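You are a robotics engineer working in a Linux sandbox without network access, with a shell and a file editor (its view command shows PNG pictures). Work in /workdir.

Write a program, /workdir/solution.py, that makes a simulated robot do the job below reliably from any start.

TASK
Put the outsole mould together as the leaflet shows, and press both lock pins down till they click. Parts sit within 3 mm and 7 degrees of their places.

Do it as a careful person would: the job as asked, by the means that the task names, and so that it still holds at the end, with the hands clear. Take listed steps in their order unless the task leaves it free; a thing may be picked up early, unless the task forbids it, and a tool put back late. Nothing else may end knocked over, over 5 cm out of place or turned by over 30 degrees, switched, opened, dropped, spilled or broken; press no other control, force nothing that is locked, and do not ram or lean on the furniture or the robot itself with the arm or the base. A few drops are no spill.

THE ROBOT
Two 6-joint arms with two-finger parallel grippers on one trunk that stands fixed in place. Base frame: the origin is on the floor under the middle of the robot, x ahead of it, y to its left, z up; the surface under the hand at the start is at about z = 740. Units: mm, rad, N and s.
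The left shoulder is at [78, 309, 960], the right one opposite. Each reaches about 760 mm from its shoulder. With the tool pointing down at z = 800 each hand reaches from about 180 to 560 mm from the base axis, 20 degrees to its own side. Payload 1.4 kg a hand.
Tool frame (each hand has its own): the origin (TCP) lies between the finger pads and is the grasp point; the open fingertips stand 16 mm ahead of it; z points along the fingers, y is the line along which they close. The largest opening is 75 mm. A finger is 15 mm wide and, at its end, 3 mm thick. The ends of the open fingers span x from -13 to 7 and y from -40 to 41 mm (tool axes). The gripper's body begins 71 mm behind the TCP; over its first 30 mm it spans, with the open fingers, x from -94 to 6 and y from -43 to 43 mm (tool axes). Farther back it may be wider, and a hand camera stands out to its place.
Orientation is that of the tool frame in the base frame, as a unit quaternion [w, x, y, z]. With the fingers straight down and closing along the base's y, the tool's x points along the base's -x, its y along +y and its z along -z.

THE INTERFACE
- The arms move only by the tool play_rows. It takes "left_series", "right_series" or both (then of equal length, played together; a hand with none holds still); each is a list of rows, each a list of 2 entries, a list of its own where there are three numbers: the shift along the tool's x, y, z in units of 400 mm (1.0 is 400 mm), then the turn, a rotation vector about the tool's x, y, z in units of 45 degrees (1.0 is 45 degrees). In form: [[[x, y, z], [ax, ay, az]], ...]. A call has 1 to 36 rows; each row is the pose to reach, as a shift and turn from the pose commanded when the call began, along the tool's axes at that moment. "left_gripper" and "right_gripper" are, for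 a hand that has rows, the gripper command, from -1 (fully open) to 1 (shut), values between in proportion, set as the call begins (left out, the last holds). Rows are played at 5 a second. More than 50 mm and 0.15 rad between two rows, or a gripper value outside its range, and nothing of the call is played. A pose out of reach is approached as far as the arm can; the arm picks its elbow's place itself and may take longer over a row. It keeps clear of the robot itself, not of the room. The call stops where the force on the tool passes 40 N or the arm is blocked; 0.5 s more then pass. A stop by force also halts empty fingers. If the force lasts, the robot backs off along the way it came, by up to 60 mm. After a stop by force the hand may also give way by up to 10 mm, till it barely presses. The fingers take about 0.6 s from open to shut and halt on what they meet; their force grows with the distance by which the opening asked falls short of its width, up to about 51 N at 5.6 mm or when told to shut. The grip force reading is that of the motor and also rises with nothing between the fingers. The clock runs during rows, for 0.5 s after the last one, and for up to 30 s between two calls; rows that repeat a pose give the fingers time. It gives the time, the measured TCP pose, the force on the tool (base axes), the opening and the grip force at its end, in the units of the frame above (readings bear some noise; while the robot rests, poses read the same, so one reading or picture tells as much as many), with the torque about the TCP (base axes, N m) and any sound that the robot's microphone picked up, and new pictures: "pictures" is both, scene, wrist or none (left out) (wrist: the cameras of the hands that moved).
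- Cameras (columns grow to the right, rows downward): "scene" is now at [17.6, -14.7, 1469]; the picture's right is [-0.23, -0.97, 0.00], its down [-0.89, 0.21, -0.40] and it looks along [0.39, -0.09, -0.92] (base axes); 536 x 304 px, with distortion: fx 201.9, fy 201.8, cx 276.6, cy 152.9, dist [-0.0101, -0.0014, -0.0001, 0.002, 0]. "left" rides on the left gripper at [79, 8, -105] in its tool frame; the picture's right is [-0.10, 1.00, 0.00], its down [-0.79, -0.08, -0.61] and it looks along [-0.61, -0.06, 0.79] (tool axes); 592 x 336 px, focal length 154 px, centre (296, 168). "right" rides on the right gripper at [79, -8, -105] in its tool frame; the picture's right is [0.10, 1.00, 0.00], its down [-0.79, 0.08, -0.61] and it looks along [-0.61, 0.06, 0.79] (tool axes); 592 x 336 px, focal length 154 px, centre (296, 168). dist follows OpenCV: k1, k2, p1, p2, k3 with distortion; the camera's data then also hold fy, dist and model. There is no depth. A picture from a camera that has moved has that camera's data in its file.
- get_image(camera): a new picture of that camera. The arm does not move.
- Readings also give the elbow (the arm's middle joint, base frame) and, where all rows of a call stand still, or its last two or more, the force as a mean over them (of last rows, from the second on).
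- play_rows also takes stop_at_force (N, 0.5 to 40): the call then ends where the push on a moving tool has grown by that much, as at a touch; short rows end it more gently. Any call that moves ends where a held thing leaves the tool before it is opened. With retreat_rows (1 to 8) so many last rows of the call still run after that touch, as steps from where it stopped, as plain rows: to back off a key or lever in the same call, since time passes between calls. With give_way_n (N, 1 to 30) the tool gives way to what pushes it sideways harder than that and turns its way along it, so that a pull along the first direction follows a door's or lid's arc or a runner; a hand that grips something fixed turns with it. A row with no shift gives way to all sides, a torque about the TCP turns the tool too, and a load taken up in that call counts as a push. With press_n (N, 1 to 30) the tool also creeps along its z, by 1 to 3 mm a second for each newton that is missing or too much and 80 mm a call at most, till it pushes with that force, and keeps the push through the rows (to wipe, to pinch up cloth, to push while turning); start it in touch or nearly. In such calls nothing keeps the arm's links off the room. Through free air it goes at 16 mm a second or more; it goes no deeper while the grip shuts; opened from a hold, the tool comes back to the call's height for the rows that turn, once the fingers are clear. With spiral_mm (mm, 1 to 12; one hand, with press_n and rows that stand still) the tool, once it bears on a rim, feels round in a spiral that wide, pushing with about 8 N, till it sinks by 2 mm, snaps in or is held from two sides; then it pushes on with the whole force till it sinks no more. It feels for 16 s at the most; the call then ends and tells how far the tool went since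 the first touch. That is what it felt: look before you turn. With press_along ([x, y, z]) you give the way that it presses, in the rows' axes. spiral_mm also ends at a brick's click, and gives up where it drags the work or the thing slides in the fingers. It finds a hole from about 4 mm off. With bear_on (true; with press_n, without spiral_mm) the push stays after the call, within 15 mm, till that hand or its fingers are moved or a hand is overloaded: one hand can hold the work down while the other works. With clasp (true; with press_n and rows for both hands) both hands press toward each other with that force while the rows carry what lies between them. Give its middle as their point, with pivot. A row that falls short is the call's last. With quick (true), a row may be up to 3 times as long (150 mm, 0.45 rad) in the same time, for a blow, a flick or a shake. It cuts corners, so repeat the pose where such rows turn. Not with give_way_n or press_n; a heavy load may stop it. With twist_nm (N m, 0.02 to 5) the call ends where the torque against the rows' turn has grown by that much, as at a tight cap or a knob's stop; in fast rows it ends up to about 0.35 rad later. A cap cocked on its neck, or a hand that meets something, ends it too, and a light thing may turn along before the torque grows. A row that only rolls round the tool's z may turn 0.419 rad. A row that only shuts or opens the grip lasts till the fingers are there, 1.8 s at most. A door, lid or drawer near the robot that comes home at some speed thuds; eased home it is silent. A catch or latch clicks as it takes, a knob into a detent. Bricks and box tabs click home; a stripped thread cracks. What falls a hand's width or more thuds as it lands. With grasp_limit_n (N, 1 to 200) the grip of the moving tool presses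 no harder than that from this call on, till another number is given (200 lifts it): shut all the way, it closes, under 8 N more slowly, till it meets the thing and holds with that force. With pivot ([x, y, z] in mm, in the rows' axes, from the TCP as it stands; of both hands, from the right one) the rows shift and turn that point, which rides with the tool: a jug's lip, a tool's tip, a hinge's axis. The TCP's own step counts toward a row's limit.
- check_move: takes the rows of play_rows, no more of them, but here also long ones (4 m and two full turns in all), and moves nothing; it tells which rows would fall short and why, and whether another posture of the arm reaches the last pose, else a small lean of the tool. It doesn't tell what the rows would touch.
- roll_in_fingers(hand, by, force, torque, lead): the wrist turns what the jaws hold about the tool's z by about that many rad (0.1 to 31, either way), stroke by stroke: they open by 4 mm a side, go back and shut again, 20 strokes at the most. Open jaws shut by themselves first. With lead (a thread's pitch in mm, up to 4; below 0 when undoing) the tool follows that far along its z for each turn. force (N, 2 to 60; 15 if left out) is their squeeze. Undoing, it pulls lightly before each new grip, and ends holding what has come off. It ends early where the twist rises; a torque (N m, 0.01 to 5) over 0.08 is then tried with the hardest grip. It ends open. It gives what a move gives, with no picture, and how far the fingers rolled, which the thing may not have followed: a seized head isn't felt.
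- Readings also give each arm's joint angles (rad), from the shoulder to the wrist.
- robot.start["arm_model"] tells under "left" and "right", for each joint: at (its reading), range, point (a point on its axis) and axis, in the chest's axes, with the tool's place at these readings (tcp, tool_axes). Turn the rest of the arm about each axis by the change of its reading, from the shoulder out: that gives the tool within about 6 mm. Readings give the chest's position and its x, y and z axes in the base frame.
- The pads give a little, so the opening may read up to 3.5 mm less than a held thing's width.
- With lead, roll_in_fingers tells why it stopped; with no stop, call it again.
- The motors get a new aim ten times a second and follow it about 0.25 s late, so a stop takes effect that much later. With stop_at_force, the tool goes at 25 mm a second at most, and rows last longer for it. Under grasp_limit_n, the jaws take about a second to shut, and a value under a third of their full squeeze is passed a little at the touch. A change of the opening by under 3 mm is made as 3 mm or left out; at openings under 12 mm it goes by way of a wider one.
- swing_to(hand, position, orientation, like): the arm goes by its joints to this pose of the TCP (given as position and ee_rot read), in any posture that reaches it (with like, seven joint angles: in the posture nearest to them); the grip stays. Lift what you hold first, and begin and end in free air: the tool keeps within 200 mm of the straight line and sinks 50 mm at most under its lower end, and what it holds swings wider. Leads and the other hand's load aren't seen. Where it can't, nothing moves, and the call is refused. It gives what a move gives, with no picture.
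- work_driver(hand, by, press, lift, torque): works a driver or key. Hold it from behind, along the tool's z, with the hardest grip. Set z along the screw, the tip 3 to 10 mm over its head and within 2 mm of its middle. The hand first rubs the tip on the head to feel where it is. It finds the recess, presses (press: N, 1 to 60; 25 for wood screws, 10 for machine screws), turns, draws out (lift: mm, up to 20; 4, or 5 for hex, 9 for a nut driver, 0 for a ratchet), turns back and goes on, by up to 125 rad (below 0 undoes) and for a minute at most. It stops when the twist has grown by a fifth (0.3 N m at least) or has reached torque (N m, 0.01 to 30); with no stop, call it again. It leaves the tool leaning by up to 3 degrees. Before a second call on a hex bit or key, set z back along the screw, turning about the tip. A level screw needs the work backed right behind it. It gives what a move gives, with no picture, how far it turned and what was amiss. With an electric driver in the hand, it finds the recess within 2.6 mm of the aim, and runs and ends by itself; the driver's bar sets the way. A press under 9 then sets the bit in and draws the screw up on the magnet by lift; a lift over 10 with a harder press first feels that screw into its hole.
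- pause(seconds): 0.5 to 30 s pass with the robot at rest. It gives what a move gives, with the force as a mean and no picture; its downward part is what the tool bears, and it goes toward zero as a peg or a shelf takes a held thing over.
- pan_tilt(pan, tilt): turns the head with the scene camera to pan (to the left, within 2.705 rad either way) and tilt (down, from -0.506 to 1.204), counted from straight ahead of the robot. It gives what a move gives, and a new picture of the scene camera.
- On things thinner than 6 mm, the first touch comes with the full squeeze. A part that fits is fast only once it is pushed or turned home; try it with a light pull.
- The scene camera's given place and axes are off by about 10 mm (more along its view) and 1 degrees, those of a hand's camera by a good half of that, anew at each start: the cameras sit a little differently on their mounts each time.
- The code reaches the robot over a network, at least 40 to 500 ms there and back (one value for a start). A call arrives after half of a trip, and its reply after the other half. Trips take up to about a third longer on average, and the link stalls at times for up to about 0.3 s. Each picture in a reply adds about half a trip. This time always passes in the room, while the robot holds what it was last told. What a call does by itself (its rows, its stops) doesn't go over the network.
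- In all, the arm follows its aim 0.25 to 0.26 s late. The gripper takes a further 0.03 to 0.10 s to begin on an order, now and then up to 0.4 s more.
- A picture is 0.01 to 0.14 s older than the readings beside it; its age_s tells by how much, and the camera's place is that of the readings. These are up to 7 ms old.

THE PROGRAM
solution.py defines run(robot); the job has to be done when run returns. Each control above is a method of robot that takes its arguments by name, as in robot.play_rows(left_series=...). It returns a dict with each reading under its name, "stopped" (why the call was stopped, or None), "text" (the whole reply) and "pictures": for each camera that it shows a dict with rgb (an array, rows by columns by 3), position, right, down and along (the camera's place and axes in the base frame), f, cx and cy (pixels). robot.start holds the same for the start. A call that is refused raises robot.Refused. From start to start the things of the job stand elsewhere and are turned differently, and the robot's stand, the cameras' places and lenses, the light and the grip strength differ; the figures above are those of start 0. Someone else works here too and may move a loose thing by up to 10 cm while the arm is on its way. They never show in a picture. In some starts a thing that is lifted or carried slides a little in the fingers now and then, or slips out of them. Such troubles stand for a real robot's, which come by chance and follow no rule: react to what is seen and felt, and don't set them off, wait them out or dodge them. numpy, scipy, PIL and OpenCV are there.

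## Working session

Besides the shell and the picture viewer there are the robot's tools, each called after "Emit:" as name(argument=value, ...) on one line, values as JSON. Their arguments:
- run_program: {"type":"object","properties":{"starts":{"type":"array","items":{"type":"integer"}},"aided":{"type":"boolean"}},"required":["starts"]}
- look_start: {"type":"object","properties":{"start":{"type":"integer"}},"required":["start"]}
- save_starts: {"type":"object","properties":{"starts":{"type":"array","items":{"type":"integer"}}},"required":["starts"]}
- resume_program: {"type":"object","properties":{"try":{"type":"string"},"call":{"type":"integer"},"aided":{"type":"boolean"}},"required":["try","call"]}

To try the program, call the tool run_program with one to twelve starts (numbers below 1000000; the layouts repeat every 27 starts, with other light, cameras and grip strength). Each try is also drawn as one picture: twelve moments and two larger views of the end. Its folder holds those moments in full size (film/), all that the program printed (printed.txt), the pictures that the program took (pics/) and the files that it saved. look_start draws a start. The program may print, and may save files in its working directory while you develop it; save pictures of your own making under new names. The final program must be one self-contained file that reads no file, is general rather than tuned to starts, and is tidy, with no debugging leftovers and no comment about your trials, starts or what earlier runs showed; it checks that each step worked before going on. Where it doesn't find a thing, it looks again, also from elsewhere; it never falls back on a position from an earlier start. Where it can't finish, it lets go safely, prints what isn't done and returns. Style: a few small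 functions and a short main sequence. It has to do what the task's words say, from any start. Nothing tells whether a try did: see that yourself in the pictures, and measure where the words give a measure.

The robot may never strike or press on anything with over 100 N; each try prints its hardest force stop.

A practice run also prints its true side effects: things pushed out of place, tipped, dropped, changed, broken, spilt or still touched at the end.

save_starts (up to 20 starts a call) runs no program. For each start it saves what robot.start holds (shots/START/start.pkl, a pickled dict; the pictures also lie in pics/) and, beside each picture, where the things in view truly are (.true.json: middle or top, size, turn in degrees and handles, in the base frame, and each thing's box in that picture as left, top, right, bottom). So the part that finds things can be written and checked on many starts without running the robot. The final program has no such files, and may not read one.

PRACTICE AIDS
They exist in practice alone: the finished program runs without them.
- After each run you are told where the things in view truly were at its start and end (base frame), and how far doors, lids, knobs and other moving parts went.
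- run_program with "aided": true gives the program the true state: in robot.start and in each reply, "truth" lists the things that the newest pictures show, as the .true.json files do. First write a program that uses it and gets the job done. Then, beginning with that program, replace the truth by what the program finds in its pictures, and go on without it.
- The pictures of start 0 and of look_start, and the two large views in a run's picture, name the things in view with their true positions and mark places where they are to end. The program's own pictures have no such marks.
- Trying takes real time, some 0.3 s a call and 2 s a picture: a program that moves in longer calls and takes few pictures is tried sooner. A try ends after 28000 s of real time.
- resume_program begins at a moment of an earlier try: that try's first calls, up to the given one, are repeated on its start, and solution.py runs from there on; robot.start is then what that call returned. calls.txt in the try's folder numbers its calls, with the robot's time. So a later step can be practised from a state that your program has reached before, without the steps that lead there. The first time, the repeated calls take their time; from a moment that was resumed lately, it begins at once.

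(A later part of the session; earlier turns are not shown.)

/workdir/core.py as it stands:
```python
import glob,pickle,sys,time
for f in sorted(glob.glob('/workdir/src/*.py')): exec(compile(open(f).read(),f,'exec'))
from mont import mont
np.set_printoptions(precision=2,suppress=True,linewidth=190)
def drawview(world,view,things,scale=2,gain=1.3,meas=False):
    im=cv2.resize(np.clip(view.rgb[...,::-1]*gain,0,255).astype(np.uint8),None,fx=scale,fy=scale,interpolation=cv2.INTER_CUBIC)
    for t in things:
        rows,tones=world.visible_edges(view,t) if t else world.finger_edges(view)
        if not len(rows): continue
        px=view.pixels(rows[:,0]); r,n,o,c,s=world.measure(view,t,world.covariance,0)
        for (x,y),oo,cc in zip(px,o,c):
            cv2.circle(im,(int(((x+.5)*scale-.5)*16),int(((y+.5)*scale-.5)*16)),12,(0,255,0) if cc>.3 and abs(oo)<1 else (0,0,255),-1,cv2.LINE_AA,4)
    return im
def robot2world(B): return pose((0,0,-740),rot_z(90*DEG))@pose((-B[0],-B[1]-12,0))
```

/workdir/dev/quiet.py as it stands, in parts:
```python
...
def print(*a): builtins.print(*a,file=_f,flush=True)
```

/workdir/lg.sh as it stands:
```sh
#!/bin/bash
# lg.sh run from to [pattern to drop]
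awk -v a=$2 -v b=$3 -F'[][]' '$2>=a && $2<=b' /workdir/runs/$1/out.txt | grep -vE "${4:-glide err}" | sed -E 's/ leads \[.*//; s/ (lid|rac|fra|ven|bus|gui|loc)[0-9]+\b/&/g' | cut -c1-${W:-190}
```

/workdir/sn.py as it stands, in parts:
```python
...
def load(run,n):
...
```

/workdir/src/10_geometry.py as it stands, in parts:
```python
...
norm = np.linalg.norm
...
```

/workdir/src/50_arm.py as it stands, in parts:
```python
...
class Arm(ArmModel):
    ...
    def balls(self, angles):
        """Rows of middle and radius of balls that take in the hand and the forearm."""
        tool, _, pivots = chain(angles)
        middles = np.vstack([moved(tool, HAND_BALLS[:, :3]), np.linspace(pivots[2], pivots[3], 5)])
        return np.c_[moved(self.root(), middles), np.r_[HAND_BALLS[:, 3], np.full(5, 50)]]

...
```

```bash
cd /workdir; W=250 ./lg.sh 057_start2 332 345 'glide err|recognise|urge|creep'; W=250 ./lg.sh 057_start2 421 443 'glide err|recognise|creep'; cat > t_gap.py <<'E'
from sn import *
K=pickle.load(open('runs/057_start2/kin.pkl','rb')); c,a,v=load('057_start2',167); print(a.name)
for n in (170,172,174):
    for A in c.arms: A.angles=[k for k in K if k[1]==A.name and k[0]<=n][-1][3]
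    r,l=c.arms; m,t=r.balls(r.angles)[:,None],l.balls(l.angles); G=norm((m-t)[...,:3],axis=2)-(m+t)[...,3]; print(n,G.min(),np.unravel_index(G.argmin(),G.shape),r.angles,l.angles)
print(np.round(r.balls(r.angles))); print(np.round(l.balls(l.angles)))
for k in K[:6]: print(k[0],k[1],k[2],k[3])
E
python3 t_gap.py
```

```text
[332] look l [-210. -151. 19.] inn [0.2 0.2 -0.1] bas61 rac85 loc55 q3 -0.1 | lock pin [-211.9 -216.6 9.9] up [0.7 57.3] yaw 150.7 err [-1.9 -0.6 -0. ]
[334] look l [-210. -152. 48.] inn [-0. -0.1 -0.4] bas65 rac88 fra13 lid80 loc65 q3 -0.1 | lock pin [-211.8 -216.9 39.1] up [0.8 57.3] yaw 140.5 err [-1.6 -0.9 0.2]
[334] == thread
[336] == watch [(array([-2., -43., 150.]), 50, 264, 85, 60)]
[337] look r [-3. -43. 151.] inn [-1. -1.2 0.6] bas71 rac66 ven46 ven23 bus76 gui93 fra1 lid68 loc88 q3 0.0 | lock pin [-120.1 -2.8 75.7] up [0.3 0.1] yaw 74.8 err [-2.2 0.3 -0.3]
[338] look l [-121. -12. 141.] inn [0. 0.1 0.6] bas65 rac75 ven82 ven81 bus96 gui81 fra7 lid55 loc61 q3 0.8 | lock pin [-119.2 -3.4 76.2] up [0.2 -0.1] yaw 74.7 err [-1.4 -0.5 0.2]
[338] == slid [-3.7 -0.1 4.9] [-0.6 -6.2 0.3] lock pin [-117.4 2.8 76.2] up [-1.1 -6.3] yaw 75.0 err [-0.2 2.4 0. ]
[344] look r [-2. -44. 150.] inn [-0.1 -0.3 -0.1] bas75 rac69 ven42 ven23 bus75 gui100 fra4 lid68 loc86 q3 0.0 | lock pin [-121.6 -5.1 63.2] up [1.7 3.9] yaw 74.9 err [-0. -0.9 0.1]
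[345] look l [-123. -8. 129.] inn [-0.6 0.3 -0.1] bas53 rac77 ven85 ven81 bus95 gui100 fra8 lid53 loc84 q3 0.7 | lock pin [-122.2 -5. 62.4] up [1.6 4.2] yaw 75.2 err [-0.6 -0.7 -0.7]
[345] == slid [3.8 0.1 -4.4] [-0. 5.4 -0.1] lock pin [-122.2 -5. 62.4] up [1.6 4.2] yaw 75.2 err [-0.6 -0.7 -0.7]
[421] look l [118. -2. 131.] inn [0.3 -0.1 0.1] bas70 ven79 gui82 fra2 lid46 loc97 q3 -0.5 | 
[421] == pressed True lock pin [117.7 -0.9 15.4] yaw 44.8 up [1. -0.7] true err [-1. -1.2 0.4] yaw 212 tilt 1 V(58,-1,60)t0y-150 G(94,-0,40)t1 L(119,-0,16)t1 
[421] == press lock pin [-119.7 -0.4 42.4] yaw 74.2 up [1.2 0. ] true err [-0.4 -0.3 1.4] yaw 242 tilt 1
[424] look l [-119. 3. 138.] inn [-0.8 -0.1 0.1] bas79 rac84 ven91 ven92 bus71 gui62 fra3 lid45 loc96 q3 -0.3 | 
[429] look l [-117. 2. 123.] inn [0.3 -0.7 -1.3] bas82 rac82 ven88 ven91 bus81 gui63 fra1 lid46 loc80 q3 -0.2 | 
[430]  urge lag [1.1 -1.2 1.7] [-0.2 -0. -0.1] F [-0.4 -0.7 2.7] T [-116.8 2.1 119.8] G(-94,0,40)t0 V(-66,0,60)t0y-60 L(-118,1,42)t2 
[431]  urge lag [0.8 -0.6 -1.2] [-0.4 -0.1 -0.1] F [-0.5 -5.1 2.4] T [-117. 2.8 118.6] G(-94,0,40)t0 V(-66,0,60)t0y-60 L(-118,1,42)t2 
[432]  urge lag [1.1 -5.5 -1.7] [-1.3 -0.3 -0. ] F [0.2 0.6 5.2] T [-116.7 -2.1 116.9] G(-94,0,40)t0 V(-66,0,60)t0y-60 L(-118,-1,41)t3 
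[433]  urge lag [0.4 -9.8 -4.7] [-2.4 -0.2 -0. ] F [-1. -2.7 11.9] T [-117.4 -6.4 112.2] G(-94,-1,40)t2 V(-66,-1,60)t0y-59 L(-119,-4,38)t8 
[434]  urge lag [1.6 -10.1 -1.7] [-2.4 -0.6 0. ] F [0.6 0.1 12.3] T [-116.2 -6.7 110.5] G(-94,-1,40)t2 V(-66,-1,60)t0y-59 L(-118,-3,37)t7 
[435]  urge lag [2.7 -10.2 -2.2] [-2.5 -1. -0. ] F [0.8 1.1 21.4] T [-115.1 -6.8 108.3] G(-94,-1,40)t2 V(-66,-1,60)t0y-60 L(-118,-3,36)t7 
[436]  urge lag [3.6 -11.6 -1.7] [-2.6 -1.3 -0.1] F [0.1 0.8 22.9] T [-114.2 -8.2 106.6] G(-94,-1,40)t2 V(-66,-1,60)t0y-60 L(-118,-3,36)t7 
[437]  urge lag [4.6 -10.6 -2.3] [-3.1 -1.5 -0.1] F [0.4 2.2 28.1] T [-113.2 -7.2 104.3] G(-94,-1,40)t2 V(-65,-1,60)t0y-60 L(-117,-3,35)t7 
[438]  urge lag [5. -12.7 -4.9] [-3. -1.9 -0. ] F [0.3 3.8 29.2] T [-112.8 -9.3 99.4] G(-94,-1,40)t2 V(-65,-1,60)t0y-60 L(-117,-3,35)t7 
[439] STOPPED stopped in row 5 (left hand): the arm was blocked (hand on something outside); the commanded pose is now the measured one
[440] TROUBLE the left arm fell short: stopped in row 5 (left hand): the arm was blocked (hand on something outside); the commanded pose is now the measured one
[443] look l [-118. 5. 132.] inn [-1.5 1.1 0.4] bas77 rac83 ven90 ven87 bus83 gui63 fra3 lid44 loc89 q3 -0.3 | 
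[443] == pressed False lock pin [-119.9 -0.5 34. ] yaw 74.2 up [1.6 -1.4] true err [-1.4 -0.2 -0. ] yaw 242 tilt 2 G(-94,-1,40)t2 V(-65,-1,60)t0y-60 L(-118,-1,35)t2 
[443] == press lock pin [-119.9 -0.5 34. ] yaw 74.2 up [1.6 -1.4] true err [-1.4 -0.2 -0. ] yaw 242 tilt 2Traceback (most recent call last):
  File "/workdir/t_gap.py", line 2, in <module>
    K=pickle.load(open('runs/057_start2/kin.pkl','rb')); c,a,v=load('057_start2',167); print(a.name)
                                                               ~~~~^^^^^^^^^^^^^^^^^^
  File "/workdir/sn.py", line 9, in load
    (st,L),S=files(run); S=S[n]; c=[x for x in (globals().get('Fitter'),globals().get('Cell')) if x][0](Fake(st)); A={a.name:a for a in c.arms}
                           ~^^^
KeyError: 167
```

```bash
cd /workdir; sed -i "s/load('057_start2',167)/load('057_start2',168)/" t_gap.py; python3 t_gap.py; python3 - <<'E'
import pickle
st,L=pickle.load(open('/workdir/runs/057_start2/log.pkl','rb')); print(L[169][2]['text'][:900]); print(st['arm_model']['left'])
E
```

```text
left
170 11.169116902149199 (np.int64(0), np.int64(3)) [ 0.97  0.66 -0.36  0.65 -0.76  0.61] [-0.22  0.79 -0.32  1.02  0.03 -1.14]
172 10.558771330852665 (np.int64(0), np.int64(3)) [ 0.98  0.64 -0.31  0.58 -0.76  0.56] [-0.22  0.79 -0.32  1.02  0.03 -1.14]
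174 24.78808268016678 (np.int64(2), np.int64(7)) [ 1.01  0.78 -0.95  1.17 -0.74  0.6 ] [-0.22  0.79 -0.32  1.02  0.03 -1.14]
[[  16.  -94.  316.   20.]
 [  13. -112.  349.   45.]
 [   6. -139.  405.   68.]
 [  25. -213.  333.   35.]
 [   5. -194.  447.   55.]
 [ 235. -343.  411.   50.]
 [ 185. -312.  436.   50.]
 [ 136. -282.  462.   50.]
 [  87. -252.  488.   50.]
 [  38. -222.  513.   50.]]
[[ -71.   13.  109.   20.]
 [ -82.   19.  145.   45.]
 [-104.   31.  202.   68.]
 [ -21.  -33.  209.   35.]
 [-103.   24.  271.   55.]
 [-156. -224.  406.   50.]
 [-143. -163.  392.   50.]
 [-130. -103.  379.   50.]
 [-117.  -43.  365.   50.]
 [-104.   17.  351.   50.]]
0 right [-0.61 -0.01  0.3   1.22  0.   -0.  ] [-0.61 -0.01  0.3   1.22  0.   -0.  ]
0 left [-0.32  0.79 -0.2   0.9   0.03 -1.79] [-0.32  0.79 -0.2   0.9   0.03 -1.79]
1 left [-0.4   0.69 -0.3   0.91 -0.26  1.09] [-0.36  0.67 -0.25  1.09 -0.03 -2.02]
2 left [-0.36  0.67 -0.25  1.09 -0.03 -2.02] [-0.36  0.67 -0.25  1.09 -0.03 -2.01]
3 left [-0.36  0.67 -0.25  1.09 -0.03 -2.02] [ 0.04  0.45 -0.12  1.08  0.19 -0.89]
4 left [ 0.05  0.43 -0.11  1.08  0.2  -0.89] [ 0.04  0.45 -0.12  1.08  0.19 -0.89]
t: 1385.2
left_position: [493.8, 170.7, 846.0]
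left_ee_rot: [0.038, -0.443, 0.896, -0.009]
left_wrist_force: [-0.2, 0.8, 1.4]
left_torque: [-0.29, -0.07, -0.14]
left_width: 11.6
left_grasp_force: 53.8
left_joint angles: [0.215, 0.787, 0.0, 1.255, 1.028, 1.606, 1.133]
left_elbow: [261.9, 256.1, 1146.0]
right_position: [436.2, 81.8, 960.7]
right_ee_rot: [0.451, -0.05, 0.89, -0.048]
right_wrist_force: [1.2, -2.2, 0.5]
right_torque: [0.02, 0.05, 0.03]
right_width: 0.0
right_grasp_force: 41.3
right_joint angles: [0.974, 0.658, 0.0, 1.211, 0.651, 2.332, 0.606]
right_elbow: [162.0, -149.9, 1169.0]
right hand out of reach, approached as far as the arm can: row 25 (row 25: the arm would meet the other arm; short by 10.0 mm and 0.017 rad)
right joints allow a turn about the tool's z of: [1.396, 0.0]
chest position: [0.0, 0.0, 960.2]
chest axes: [[1.0, 0.0, 0.0], [0.0, 1.0, 0.0], [0.0, 0.0, 1.0]]
h
{'at': [0.12601, 0.25883, 0.0, 1.59226, 1.28247, 1.56312, 0.1227], 'range': [[-2.58309, 3.01942], [-1.53589, 2.05949], [0.0, 0.0], [0.03491, 3.05433], [-1.53589, 1.53589], [0.03491, 3.10669], [-2.05949, 2.05949]], 'point': [[60.0, 300.0, -40.9], [79.8, 297.5, 0.0], [79.8, 297.5, 0.0], [146.9, 289.0, 255.2], [396.9, 257.3, 245.1], [436.7, 252.3, 171.4], [397.8, 257.0, 135.8]], 'axis': [[0.0, 0.0, -1.0], [0.1256, 0.9921, 0.0], [0.0, 0.0, 0.0], [0.1256, 0.9921, 0.0], [0.1256, 0.9921, 0.0], [0.9921, -0.1256, 0.0079], [-0.0069, 0.0086, 0.9999]], 'slides': [False, False, False, False, False, False, False], 'tcp': [354.7, 256.0, 4.5], 'tool_axes': [[-1.0, 0.0032, -0.0069], [0.0033, 1.0, -0.0086], [0.0069, -0.0086, -0.9999]]}
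```

```bash
cd /workdir; python3 - <<'E'
import pickle
for run in ('050_start2','057_start2','054_start0'):
    st,L=pickle.load(open(f'/workdir/runs/{run}/log.pkl','rb')); C=open(f'/workdir/runs/{run}/calls.txt').readlines()
    print(run,len(L),len(C),sum('refused' in l[2] for l in L),C[0],C[-1])
E
grep -n -i -m3 refus runs/054_start0/calls.txt; sed -n 808,812p runs/054_start0/calls.txt
```

```text
050_start2 1357 1354 3 1 3.2 s play_rows
 1354 3296.8 s play_rows

057_start2 474 950 0 1 3.2 s play_rows
 950 1933.7 s play_rows

054_start0 53 813 2 1 3.0 s play_rows
 813 1914.9 s swing_to

808 1908.7 s play_rows
809 1910.1 s play_rows
810 1911.7 s pause
811 1912.9 s play_rows
812 1914.2 s play_rows
```

```bash
cd /workdir && ls && wc -l src/*.py && cat mk.sh && cat res.py | head -80
```

```text
__pycache__
an.py
cal1.py
cal2.py
cal3.py
ch.py
core.py
cr.py
d1.txt
d2.txt
dev
dry.py
e.py
ed.py
fing.py
fitbase.py
gp.py
hop.py
jl.py
kin.py
kin2.py
kk.py
lg.sh
mk.sh
mont.py
ortho.py
p1.py
p2.py
p3.py
p4.py
p5.py
p6.py
par.sh
pics
pl.py
rect.py
replay.py
res.py
res2.py
rp.py
runs
shots
sn.py
solution.py
src
src_bak1
src_bak2
src_bak3
start0
t1.py
t10.py
t11.py
t12.py
t13.py
t14.py
t15.py
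t16.py
t17.py
t18.py
t19.py
t2.py
t20.py
t21.py
t22.py
t23.py
t24.py
t25.py
t26.py
t27.py
t3.py
t4.py
t5.py
t6.py
t7.py
t8.py
t9.py
t_gap.py
t_refit.py
tl.py
tr.py
trk.py
v
  153 src/10_geometry.py
  176 src/20_shapes.py
  201 src/30_vision.py
  284 src/40_filter.py
  201 src/50_arm.py
  266 src/60_cell.py
  149 src/70_plan.py
  459 src/80_skills.py
   29 src/90_main.py
 1918 total
#!/bin/bash
cd /workdir; cat src/*.py dev/hook.py "$@" > solution.py; python3 -m py_compile solution.py
# res.py run key [seats expr] : builds solution.py that resumes at a check point
import pickle,sys,base64,zlib,os,numpy as np
run,key=sys.argv[1],eval(sys.argv[2]); n,S=pickle.load(open(f'/workdir/runs/{run}/check.pkl','rb'))[key]
if S.get('base') is None:
    st,L=pickle.load(open(f'/workdir/runs/{run}/log.pkl','rb'))
    for o in [st]+[l[2] for l in L]:
        t=o.get('truth') or []
        b=[x for x in (t['things'] if isinstance(t,dict) else t) if x['name']=='pouring bush']
        if b: S['base']=np.array([b[0]['centre'][0]+104,b[0]['centre'][1]-324.7,740]); break
body=sys.argv[3] if len(sys.argv)>3 else '[c.fit(s) for s in SEATS if s not in c.fitted]; c.park(c.arm)'
open('/workdir/dev/res.py','w').write(f"import base64,zlib\ndef main(robot):\n    c=restore(robot,pickle.loads(zlib.decompress(base64.b64decode({base64.b64encode(zlib.compress(pickle.dumps(S)))!r}))))\n    {body}\n")
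os.system('/workdir/mk.sh '+os.environ.get('X','')+' dev/res.py'); L=range(int(open(f'/workdir/runs/{run}/out.txt').read().split('\n[')[-1].split(']')[0])) if not os.path.exists(f'/workdir/runs/{run}/log.pkl') else pickle.load(open(f'/workdir/runs/{run}/log.pkl','rb'))[1]
print('resume',run,'at call',len(open(f'/workdir/runs/{run}/calls.txt').readlines())-len(L)+n)
```

```bash
cd /workdir && cat src/10_geometry.py src/20_shapes.py
```

```text
"""Assembles the outsole mould as its leaflet shows and presses both lock pins home.

All places are in the mould's frame: the origin lies on the table under the middle of the base,
x runs from heel to toe, y away from the robot and z up. Units are mm and rad.

The hand cameras are the only measure of place. Known shapes are fitted to the edges in every
picture, and one Kalman filter keeps both the parts' poses and the errors of each arm.
"""
import collections
import contextlib
import functools
import itertools
import math

import cv2
import numpy as np
from scipy.interpolate import CubicSpline
from scipy.spatial.transform import Rotation

DEG = math.pi / 180
UP = np.array([0.0, 0.0, 1.0])
norm = np.linalg.norm


class Trouble(Exception):
    """A step did not work."""


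# ---------------------------------------------------------------- geometry

def rot_x(a):
    c, s = math.cos(a), math.sin(a)
    return np.array([[1, 0, 0], [0, c, -s], [0, s, c]])


def rot_y(a):
    c, s = math.cos(a), math.sin(a)
    return np.array([[c, 0, s], [0, 1, 0], [-s, 0, c]])


def rot_z(a):
    c, s = math.cos(a), math.sin(a)
    return np.array([[c, -s, 0], [s, c, 0], [0, 0, 1]])


def rotation(vector):
    return cv2.Rodrigues(np.array(vector, float))[0]


def rotation_vector(matrix):
    return Rotation.from_matrix(matrix).as_rotvec()


def pose(place=(0, 0, 0), axes=np.eye(3)):
    matrix = np.eye(4)
    matrix[:3, :3], matrix[:3, 3] = axes, place
    return matrix


def inverse(matrix):
    return pose(-matrix[:3, :3].T @ matrix[:3, 3], matrix[:3, :3].T)


def moved(matrix, points):
    return np.asarray(points) @ matrix[:3, :3].T + matrix[:3, 3]


def nudged(matrix, twist):
    """The pose shifted by twist[:3] and turned about its own origin by twist[3:]."""
    return pose(matrix[:3, 3] + twist[:3], rotation(twist[3:]) @ matrix[:3, :3])


def twist_between(start, end):
    return np.r_[end[:3, 3] - start[:3, 3], rotation_vector(end[:3, :3] @ start[:3, :3].T)]


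def carried_twist(frame, other):
    """The matrix that gives the twist of another frame which rides on the first."""
    matrix = np.eye(6)
    matrix[:3, 3:] = np.cross(np.eye(3), other[:3, 3] - frame[:3, 3]).T
    return matrix


def raised(matrix, height):
    return pose(UP * height) @ matrix


def heading(matrix, axis=0):
    return math.atan2(matrix[1, axis], matrix[0, axis])


def wrapped(angle):
    return (angle + math.pi) % (2 * math.pi) - math.pi


def unit(vectors):
    return vectors / np.maximum(norm(vectors, axis=-1, keepdims=True), 1e-9)


def hand_axes(yaw, pitch):
    """Fingers down, closing level, and leaning by pitch towards the heading yaw."""
    return rot_z(yaw) @ rot_y(-pitch) @ np.diag([-1.0, 1.0, -1.0])


# ---------------------------------------------------------------- arm kinematics

JOINTS = [(rot_z, 2, (20, 0, 0)), (rot_y, 1, (0, 0, 264)), (rot_y, 1, (245, 0, 60)),
          (rot_y, 1, (74, 0, 0)), (rot_z, 2, (35.3, 0, 0)), (rot_x, 0, (131, 0, -44))]
FLANGE = rot_y(90 * DEG)
JOINT_LOW = np.array([-1.5, -0.3, -1.15, -1.535, -1.535, -2.059])
JOINT_HIGH = np.array([1.5, 2.059, 1.483, 1.535, 1.535, 2.059])


def chain(angles):
    """The tool's pose from the shoulder, and each joint's axis and a point on it."""
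    place, axes, pivots, spindles = np.zeros(3), np.eye(3), [], []
    for angle, (turn, axis, link) in zip(angles, JOINTS):
        pivots.append(place)
        spindles.append(axes[:, axis])
        axes = axes @ turn(angle)
        place = place + axes @ link
    return pose(place, axes @ FLANGE), np.array(spindles), np.array(pivots)


def jacobian(angles):
    tool, spindles, pivots = chain(angles)
    return np.vstack([np.cross(spindles, tool[:3, 3] - pivots).T, spindles.T])


def joint_angles(tools):
    """The joint angles for tool poses given from the shoulder; the arm is stretched if they are too far."""
    x, y, up = np.moveaxis(tools[..., :3, 3] - tools[..., :3, :3] @ (44, 0, 166.3), -1, 0)
    swing, axes = np.arctan2(y, x), tools[..., :3, :3] @ FLANGE.T
    cos, sin = np.cos(swing)[..., None], np.sin(swing)[..., None]
    ahead, across = cos * axes[..., 0, :] + sin * axes[..., 1, :], cos * axes[..., 1, :] - sin * axes[..., 0, :]
    dip = np.arctan2(-axes[..., 2, 0], ahead[..., 0])
    out, up = np.hypot(x, y) - 20 - 74 * np.cos(dip), up + 74 * np.sin(dip)
    forearm = math.hypot(245, 60)
    cosine = (out ** 2 + up ** 2 - 264 ** 2 - forearm ** 2) / (2 * 264 * forearm)
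    bend = np.arccos(np.clip(cosine, -1, 1))
    shoulder = np.arctan2(out, up) - np.arctan2(forearm * np.sin(bend), 264 + forearm * cosine)
    elbow = bend - math.atan2(245, 60)
    return np.stack([swing, shoulder, elbow, dip - shoulder - elbow, np.arcsin(np.clip(across[..., 0], -1, 1)),
                     np.arctan2(-across[..., 2], across[..., 1])], -1)


def gravity_torques(angles):
    """Roughly what the arm's own weight asks of each joint, in N m."""
    tool, spindles, pivots = chain(angles)
    centres = np.vstack([(pivots[1:4] + pivots[2:5]) / 2, pivots[4], moved(tool, (-35, 0, -90))])
    weights = np.array([14.4, 9.6, 4.6, 3.9, 7.8])[:, None] * -UP / 1000
    return np.array([0] + [np.cross(centres[j - 1:] - pivots[j], weights[j - 1:]).sum(0) @ spindles[j]
                           for j in range(1, 6)])


# ---------------------------------------------------------------- shapes

def circle(radius, x=0.0, y=0.0):
    angles = np.linspace(0, 2 * math.pi, int(12 + 1.5 * radius), endpoint=False)
    radius /= math.cos(angles[1] / 2)
    return np.c_[x + radius * np.cos(angles), y + radius * np.sin(angles)]


def rectangle(length, width, x=0.0, y=0.0):
    return np.array([[-1, -1], [1, -1], [1, 1], [-1, 1]]) * (length / 2, width / 2) + (x, y)


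def subdivided(outline, step):
    ends = np.roll(outline, -1, 0)
    return np.vstack([np.linspace(a, b, int(norm(b - a) / step) + 1, endpoint=False)
                      for a, b in zip(outline, ends)])


class Prism:
    """An upright slab: a counter-clockwise outline with holes, between two heights.

    tone names its colour, and shows tells whether its whole silhouette or only its top stands out.
    """

    def __init__(self, outline, bottom, top, tone, holes=(), shows='silhouette'):
        self.outline = subdivided(outline, 5)
        self.holes = [subdivided(hole[::-1], 5) for hole in holes]
        self.bottom, self.top, self.tone, self.shows = bottom, top, tone, shows
        self.corner = outline.min(0) - 4
        solid = np.zeros(np.ceil((outline.max(0) + 4 - self.corner) * 4).astype(int)[::-1], np.uint8)
        loops = [np.round((loop - self.corner) * 64).astype(np.int32) for loop in [outline, *holes]]
        cv2.fillPoly(solid, loops, 1, shift=4)
        self.volume = solid.sum() / 16 * (top - bottom)
        self.field = (cv2.distanceTransform(1 - solid, cv2.DIST_L2, 5)
                      - cv2.distanceTransform(solid, cv2.DIST_L2, 5)) / 4

    def distance(self, points):
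        """How far the points lie outside the slab; below zero inside it."""
        cells = (points[..., :2] - self.corner) * 4
        inside = np.clip(cells, 0, np.array(self.field.shape[::-1]) - 1)
        column, row = np.moveaxis(np.round(inside).astype(int), -1, 0)
        beside = self.field[row, column] + norm(cells - inside, axis=-1) / 4
        over = np.maximum(points[..., 2] - self.top, self.bottom - points[..., 2])
        return np.where(np.minimum(beside, over) > 0, np.hypot(beside, over), np.maximum(beside, over))

    def hides(self, points, eye):
        """Which of the points this slab hides from the eye."""
        rays = eye - points
        low = np.r_[self.outline.min(0), self.bottom]
        high = np.r_[self.outline.max(0), self.top]
        crossings = (np.array([low, high])[:, None] - points) / np.where(np.abs(rays) < 1e-6, 1e-6, rays)
        enter, leave = np.maximum(crossings.min(0).max(1), 0), np.minimum(crossings.max(0).min(1), 1)
        hidden = enter < leave
        steps = np.linspace(enter[hidden], leave[hidden], 14)[1:-1, :, None]
        hidden[hidden] = (self.distance(points[hidden] + steps * rays[hidden]) < -0.7).any(0)
        return hidden

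    def edges(self, eye):
        """Points on the edges that the eye may see, with each edge's direction and outer side."""
        found = []
        for loop in [self.outline] + self.holes * int(eye[2] > self.top):
            ends = np.roll(loop, -1, 0)
            middles, along = (loop + ends) / 2, np.c_[unit(ends - loop), np.zeros(len(loop))]
            outward = np.cross(along, UP)
            facing = ((eye[:2] - middles) * outward[:, :2]).sum(1) > 0
            top = np.hstack([middles, np.full((len(loop), 1), self.top), along, outward])
            if loop is not self.outline:
                found.append(np.c_[top, np.ones(len(top))])
                continue
            if self.shows == 'top':
                rim = top[np.full(len(top), eye[2] > self.top)]
            else:
                top[:, 8] = 1
                bottom = np.hstack([middles, np.full((len(loop), 1), self.bottom), along, outward - UP])
                corners = np.flatnonzero(facing != np.roll(facing, 1))
                sides = [[*loop[k], z, *UP, *(outward[k] + outward[k - 1])] for k in corners
                         for z in np.arange(self.bottom + 1.5, self.top - 1, 3)]
                rim = np.vstack([top[facing != (eye[2] > self.top)], bottom[facing != (eye[2] < self.bottom)],
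                                 np.reshape(sides, (-1, 9))])
            found.append(np.c_[rim, np.zeros(len(rim))])
        return np.vstack(found)


def corner_points(prisms):
    return np.vstack([np.c_[prism.outline, np.full(len(prism.outline), z)]
                      for prism in prisms for z in (prism.bottom, prism.top)])


SOLE = np.array([
    (-75.8, 0), (-74.5, -7.5), (-70, -14.7), (-61.7, -20), (-50, -22.2), (-35, -21.8), (-20, -21.2),
    (-5, -22.3), (10, -25.8), (25, -29.7), (38, -30.8), (50, -30), (60, -27), (70, -19), (74.7, -10.8),
    (75.8, -3.3), (74.7, 4), (70, 13), (60, 22), (50, 27), (40, 29.5), (30, 30.3), (18.3, 29.7),
    (5, 27.3), (-10, 24.3), (-25, 23), (-35, 22.4), (-45, 22.6), (-55, 21.8), (-63.3, 18.8), (-70, 14.2),
    (-74.2, 7.5)])


def sole(grown):
    """The pocket's outline, grown by a margin."""
    loop = np.vstack([SOLE, SOLE[0]])
    lengths = np.r_[0, np.cumsum(norm(np.diff(loop, axis=0), axis=1))]
    curve = CubicSpline(lengths, loop, bc_type='periodic')
    steps = np.linspace(0, lengths[-1], 110, endpoint=False)
    return curve(steps) + grown * unit(curve(steps, 1))[:, ::-1] * (1, -1)


def cut(outline, start, end):
    """The part of an outline between two values of x."""
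    for limit, side in ((start, 1), (end, -1)):
        kept = []
        for a, b in zip(outline, np.roll(outline, -1, 0)):
            if side * (a[0] - limit) >= 0:
                kept.append(a)
            if (a[0] - limit) * (b[0] - limit) < 0:
                kept.append(a + (b - a) * (limit - a[0]) / (b[0] - a[0]))
        outline = np.array(kept)
    return outline


def eared_sole():
    """The outline of frame and lid: the sole with an ear for the pins at each end."""
    rim, ear = sole(7.4), 12.6
    angles = np.linspace(-90, 90, 11) * DEG
    tip = np.c_[120 + ear * np.cos(angles), ear * np.sin(angles)]
    near = cut(rim[:, ::-1], -99, -ear)[:, ::-1]
    far = cut(rim[:, ::-1], ear, 99)[:, ::-1]
    near, far = np.roll(near, -near[:, 0].argmin(), 0), np.roll(far, -far[:, 0].argmax(), 0)
    return np.vstack([near, tip, far, -tip])


BASE_TOP, POCKET_FLOOR, LID_TOP, RACK_TOP = 28, 23, 58, 34
GUIDE_X, LOCK_X, STAMP_X, BUSH_X, VENT_X = 94.8, 119.9, -10.8, -36.5, (-66.8, 58)
PLATE_X = {'heel': (-75, -30.2), 'arch': (-29.3, 7.3), 'ball': (8.2, 41.6), 'toe': (42.5, 75)}
RACK_SEATS = {'vent': (-129, -95), 'bush': (-55,), 'guide pin': (79, 119)}


def plate(name, holes=()):
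    outline = cut(sole(-0.9), *PLATE_X[name])
    return Prism(outline - (np.mean(PLATE_X[name]), 0), 0, 14, 'green', holes)


PIN_HOLES = [circle(radius, side * x) for radius, x in ((5, GUIDE_X), (4, LOCK_X)) for side in (-1, 1)]
LID_HOLES = [circle(5.3, BUSH_X)] + [circle(3.6, x) for x in VENT_X]
SHAPES = {
    'base': [Prism(rectangle(300, 120), POCKET_FLOOR, BASE_TOP, 'pale', PIN_HOLES + [sole(0)], 'top'),
             Prism(rectangle(300, 120), 0, POCKET_FLOOR, None, PIN_HOLES + [circle(6.3, STAMP_X)])],
    'stamp': [Prism(circle(5.6), 0, 21, 'yellow')],
    'heel': [plate('heel'), Prism(circle(2.4), 16, 24, None), Prism(circle(5), 14, 16, None)],
    'arch': [plate('arch', [circle(6.8)])],
    'ball': [plate('ball')],
    'toe': [plate('toe')],
    'filler': [Prism(circle(12), 0, 10, 'brown', [circle(3.2)])],
    'frame': [Prism(eared_sole(), 0, 22, 'pale', PIN_HOLES + [sole(0)], 'top')],
    'lid': [Prism(eared_sole(), 0, 8, 'pale', PIN_HOLES + LID_HOLES, 'top'),
            Prism(rectangle(36, 12.5, 4.2), 8, 30, 'dark')],
    'rack': [Prism(rectangle(300, 36), 0, RACK_TOP, 'brown', [circle(4, -9), circle(4, 37)])],
    'leaflet foot': [Prism(rectangle(425, 16, y=8), 0, 0.1, 'paper', shows='top')],
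    'leaflet': [Prism(rectangle(430, 290, y=145), -150, 0, None)],
    'robot': [Prism(rectangle(40, 1100, x=148), 0, 1000, None)],
    'next workplace': [Prism(rectangle(200, 600), 0, 45, None)],
    'guide pin': [Prism(circle(4.9), 0, 55, 'steel')],
    'vent': [Prism(circle(6.5), 7, 19.5, 'copper'), Prism(circle(3.1), 0.5, 7, 'copper')],
    'bush': [Prism(circle(12), 7, 25.5, 'yellow'), Prism(circle(4.8), 0.5, 7, 'yellow')],
    'lock pin': [Prism(circle(10), 45, 60, 'red'), Prism(circle(3.4), 2, 45, 'steel')],
}
SHAPES['stocked rack'] = SHAPES['rack'] + [Prism(circle(12, *RACK_SEATS['bush']), RACK_TOP, RACK_TOP + 18.5, 'yellow')]
ROUND = ('stamp', 'filler', 'guide pin', 'vent', 'bush', 'lock pin')


def rests(name):
    """The ways in which a part may lie on the table, with its most telling prism over the origin."""
    prisms = SHAPES[name]
    radius = prisms[0].outline[0, 0]
    lying = pose((-(prisms[0].bottom + prisms[0].top) / 2, 0, radius), rot_y(90 * DEG))
    return [pose()] * (name not in ('lock pin',)) + [lying] * (name in ROUND and name != 'filler')
```

```bash
cd /workdir && cat src/50_arm.py
```

```text
# ---------------------------------------------------------------- moving an arm

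STICKING = np.array([4, 16, 13, 10, 7, 5]) / 1000
STIFFNESS = np.array([80, 80, 80, 10, 10, 10]) * 1000
LEVERS = np.array([450, 450, 350, 240, 170, 100])
OPEN, EMPTY = 75, 1.5
FINGERTIP = np.array([7, 0, 16])
HAND_BALLS = np.array([(0, 0, 0, 20), (-15, 0, -35, 45), (-44, 0, -90, 68), (60, 0, -105, 35), (-44, 0, -160, 55)])


class Arm(ArmModel):
    """Moves an arm in its joints' terms, leading each joint by what its friction holds back."""

    def __init__(self, robot, name):
        super().__init__(name, robot.start)
        self.robot, self.aim, self.heard = robot, self.angles, ''
        self.leads = np.array([-STICKING, STICKING])
        self.rest = np.array([0.6 * self.side, 0, 0.3, 1.2, 0, 0])

    def solve(self, tools):
        """The joint readings at which the tool truly has these poses."""
        angles = joint_angles(inverse(self.root()) @ tools)
        return angles - self.bias(angles if angles.ndim == 1 else self.angles)

    def bearing(self, point):
        """The heading from the shoulder to a point."""
        return math.atan2(*(point - self.root()[:3, 3])[1::-1])

    def nearest(self, tool):
        return np.clip(self.solve(tool), JOINT_LOW + 0.03, JOINT_HIGH - 0.03)

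    def strain(self, tools):
        """How awkward these poses are for the arm; infinite where they are out of reach."""
        angles = self.solve(tools)
        room = np.minimum(angles - JOINT_LOW, JOINT_HIGH - angles)
        stretch = np.maximum(-0.3 - angles[..., 2], 0) / 0.25
        cost = (0.1 / np.maximum(room, 0.01)).sum(-1) + 0.7 * np.square(angles[..., 4:]).sum(-1) + stretch ** 2
        return np.where(room.min(-1) > 0.07, cost, np.inf)

    def balls(self, angles):
        """Rows of middle and radius of balls that take in the hand and the forearm."""
        tool, _, pivots = chain(angles)
        middles = np.vstack([moved(tool, HAND_BALLS[:, :3]), np.linspace(pivots[2], pivots[3], 5)])
        return np.c_[moved(self.root(), middles), np.r_[HAND_BALLS[:, 3], np.full(5, 50)]]

    def gap(self, angles):
        """The room that these joint angles leave to the other arm."""
        mine, theirs = self.balls(angles)[:, None], self.other.balls(self.other.angles)
        return (norm((mine - theirs)[..., :3], axis=2) - (mine + theirs)[..., 3]).min()

    def play(self, aims, width=None, **options):
        """Plays rows through these joint aims."""
        aims = [aim for start, end in zip([self.aim, *aims], aims) for aim in self.sweep(start, end)]
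        while len(aims) > 36:
            self.play(aims[:36], width)
            aims = aims[36:]
        start = inverse(chain(self.aim)[0])
        steps = [start @ chain(aim)[0] for aim in aims]
        options[self.name + '_series'] = [[list(step[:3, 3] / 400), list(rotation_vector(step[:3, :3]) / (45 * DEG))]
                                          for step in steps]
        if width is not None:
            options[self.name + '_gripper'] = float(np.clip(1 - 2 * width / OPEN, -1, 1))
        try:
            reply = self.robot.play_rows(**options)
        except self.robot.Refused as refusal:
            raise Trouble(f'the {self.name} arm refused a move: {refusal}') from None
        self.read(reply)
        self.heard += str(reply.get('heard', ''))
        self.aim = self.angles if reply['stopped'] else np.array(aims[-1])
        if reply['stopped'] or 'out of reach' in reply['text']:
            self.settle_aim()
            raise Trouble(f"the {self.name} arm fell short: {reply['stopped'] or 'out of reach'}")
        if self.load and self.width < EMPTY:
            raise Trouble(f'the {self.load.name} slipped out of the fingers')
        return reply

    def settle_aim(self):
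        """Makes the pose at which the arm stands its commanded pose."""
        tool = self.shoulder @ chain(self.angles)[0]
        turn = np.roll(Rotation.from_matrix(tool[:3, :3]).as_quat(), 1)
        with contextlib.suppress(self.robot.Refused):
            reply = self.robot.swing_to(hand=self.name, position=list(tool[:3, 3]), orientation=list(turn))
            self.aim = self.angles
            self.read(reply)

    def sweep(self, start, end, step=35):
        """Joint aims that lead evenly from start to end."""
        poses = [chain(angles)[0] for angles in np.linspace(start, end, 5)]
        twists = np.array([twist_between(a, b) for a, b in zip(poses, poses[1:])])
        count = 4 * max(norm(twists[:, :3], axis=1).max() / step, norm(twists[:, 3:], axis=1).max() / 0.12)
        return list(np.linspace(start, end, int(count) + 2)[1:])

    def line(self, start, end, step):
        """Joint aims that keep the tool on the straight line between two poses."""
        twist = twist_between(start, end)
        count = int(max(norm(twist[:3]) / step, norm(twist[3:]) / 0.07)) + 1
        return [self.nearest(nudged(start, twist * (k + 1) / count)) for k in range(count)]

    def loading(self, angles, force, point):
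        """How far the aims must lead the joints for a point of the hand to exert this force."""
        push = force @ self.root()[:3, :3]
        return np.r_[push, np.cross(chain(angles)[0][:3, :3] @ point, push)] @ jacobian(angles) / STIFFNESS

    def led(self, path):
        """The aims that lead each joint along a path against its friction and the load, and the share of each lead."""
        def carrying(angles):
            return self.loading(angles, self.load.weight * UP, self.load.pose[:3, 3]) if self.load else 0

        low, high = self.leads
        share, aims = np.clip((self.aim - self.angles - carrying(self.angles) - low) / (high - low), 0, 1), []
        for last, angles in zip([self.angles, *path], path):
            share = np.clip(share + (angles - last) * LEVERS, 0, 1)
            aims.append(angles + carrying(angles) + low + share * (high - low))
        return aims, share

    def follow(self, path, width=None):
        """Moves along a path through free air and learns the leads from what is missing at its end."""
        aims, share = self.led(path + path[-1:])
        self.play(aims, width)
        missing = path[-1] - self.angles
        if np.abs(missing).max() < 0.025:
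            self.leads += 0.3 * np.clip(missing, -0.01, 0.01) * [share == 0, share == 1]
            self.leads = np.clip(self.leads, np.outer((-2, 0.1), STICKING), np.outer((-0.1, 2), STICKING))

    def glide(self, tool, step=8):
        self.follow(self.line(self.tool(), tool, step))

    def creep(self, tool, push, tolerances):
        """Brings the load to its place in a tool pose in small steps, over it first and then down; gives what is left.

        Where it is held up, it pushes harder and harder until it has reached the given push.
        """
        def way(to):
            return (to @ self.load.pose - self.load.where())[:3, 3]

        force = np.zeros(3)
        for _ in range(24):
            if norm(way(tool) / tolerances) < 1 or norm(force) > push:
                break
            step, before = raised(tool, max(-way(tool)[2] - 2, 0)), way(tool)
            self.urge([(step, force, 1)] * 2)
            force = force / 2 if norm(way(tool) - before) > 0.6 else force + 0.6 * unit(way(step))
        left = way(tool)
        self.settle_aim()
        return left

    def urge(self, steps):
        """Goes through steps of (tool pose, force, rows), loading the joints so that the load or fingertip pushes thus."""
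        path, loads, start, before = [], [], self.tool(), np.zeros(3)
        point = self.load.pose[:3, 3] if self.load else FINGERTIP
        for tool, force, rows in steps:
            for share in np.arange(1, rows + 1) / rows:
                path.append(self.nearest(nudged(start, twist_between(start, tool) * share)))
                loads.append(self.loading(path[-1], before + (force - before) * share, point))
            start, before = tool, force
        return self.play(list(np.add(self.led(path)[0], loads)))

    def grip(self, width):
        self.play([self.aim] * 5, width)

    def squeeze(self):
        """Shuts the fingers gently before it shuts them hard, as a blow can fling a tapering part away."""
        self.settle_aim()
        for limit, rows in ((15, 7), (200, 3)):
            self.play([self.aim] * rows, 0, grasp_limit_n=limit)


# ---------------------------------------------------------------- keeping clear of things

@functools.lru_cache(maxsize=None)
def gripper_points(width):
    """Rows of a point on the hand, in the tool's frame, and the room that it needs."""
    points = []
    for z in (16, 13, 9, 4, -3, -11, -22, -34, -45, -56):
        back = np.interp(z, (-56, -34, 13, 16), (-55, -42.6, -12.8, -8))
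        thick = np.interp(z, (-50, -11, 14), (24, 7.4, 3.1))
        room = np.interp(z, (-56, 13), (6, 1))
        for x in np.linspace(back, 7, int((7 - back) / 8) + 2):
            points += [(x, side * (width / 2 + y), z, room) for side in (-1, 1) for y in (0, thick)]
    points += [(x, y, z, 8) for x in np.linspace(-94, 6, 8) for y in np.linspace(-43, 43, 7) for z in (-71, -101)]
    points += [(x, y, -105, 24) for x in (25, 50, 79) for y in (-14, 14)]
    return np.array(points + [(-44, 0, -135, 50), (-44, 0, -175, 60)])


def clearance(points, room, things):
    """The least spare room between these points and the table or any of the things."""
    least = (points[..., 2] - room).min()
    room = np.broadcast_to(room, points.shape[:-1])
    for thing in things:
        local = moved(inverse(thing.pose), points)
        near = (np.abs(local - thing.middle) < thing.extent + room[..., None] + 25).all(-1)
        if near.any():
            least = min(least, *((prism.distance(local[near]) - room[near]).min() for prism in thing.prisms))
    return least


def hand_clearance(tools, widths, things):
    points = np.vstack([gripper_points(round(width)) for width in widths])
    return clearance(np.array([moved(tool, points[:, :3]) for tool in tools]), points[:, 3], things)
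```

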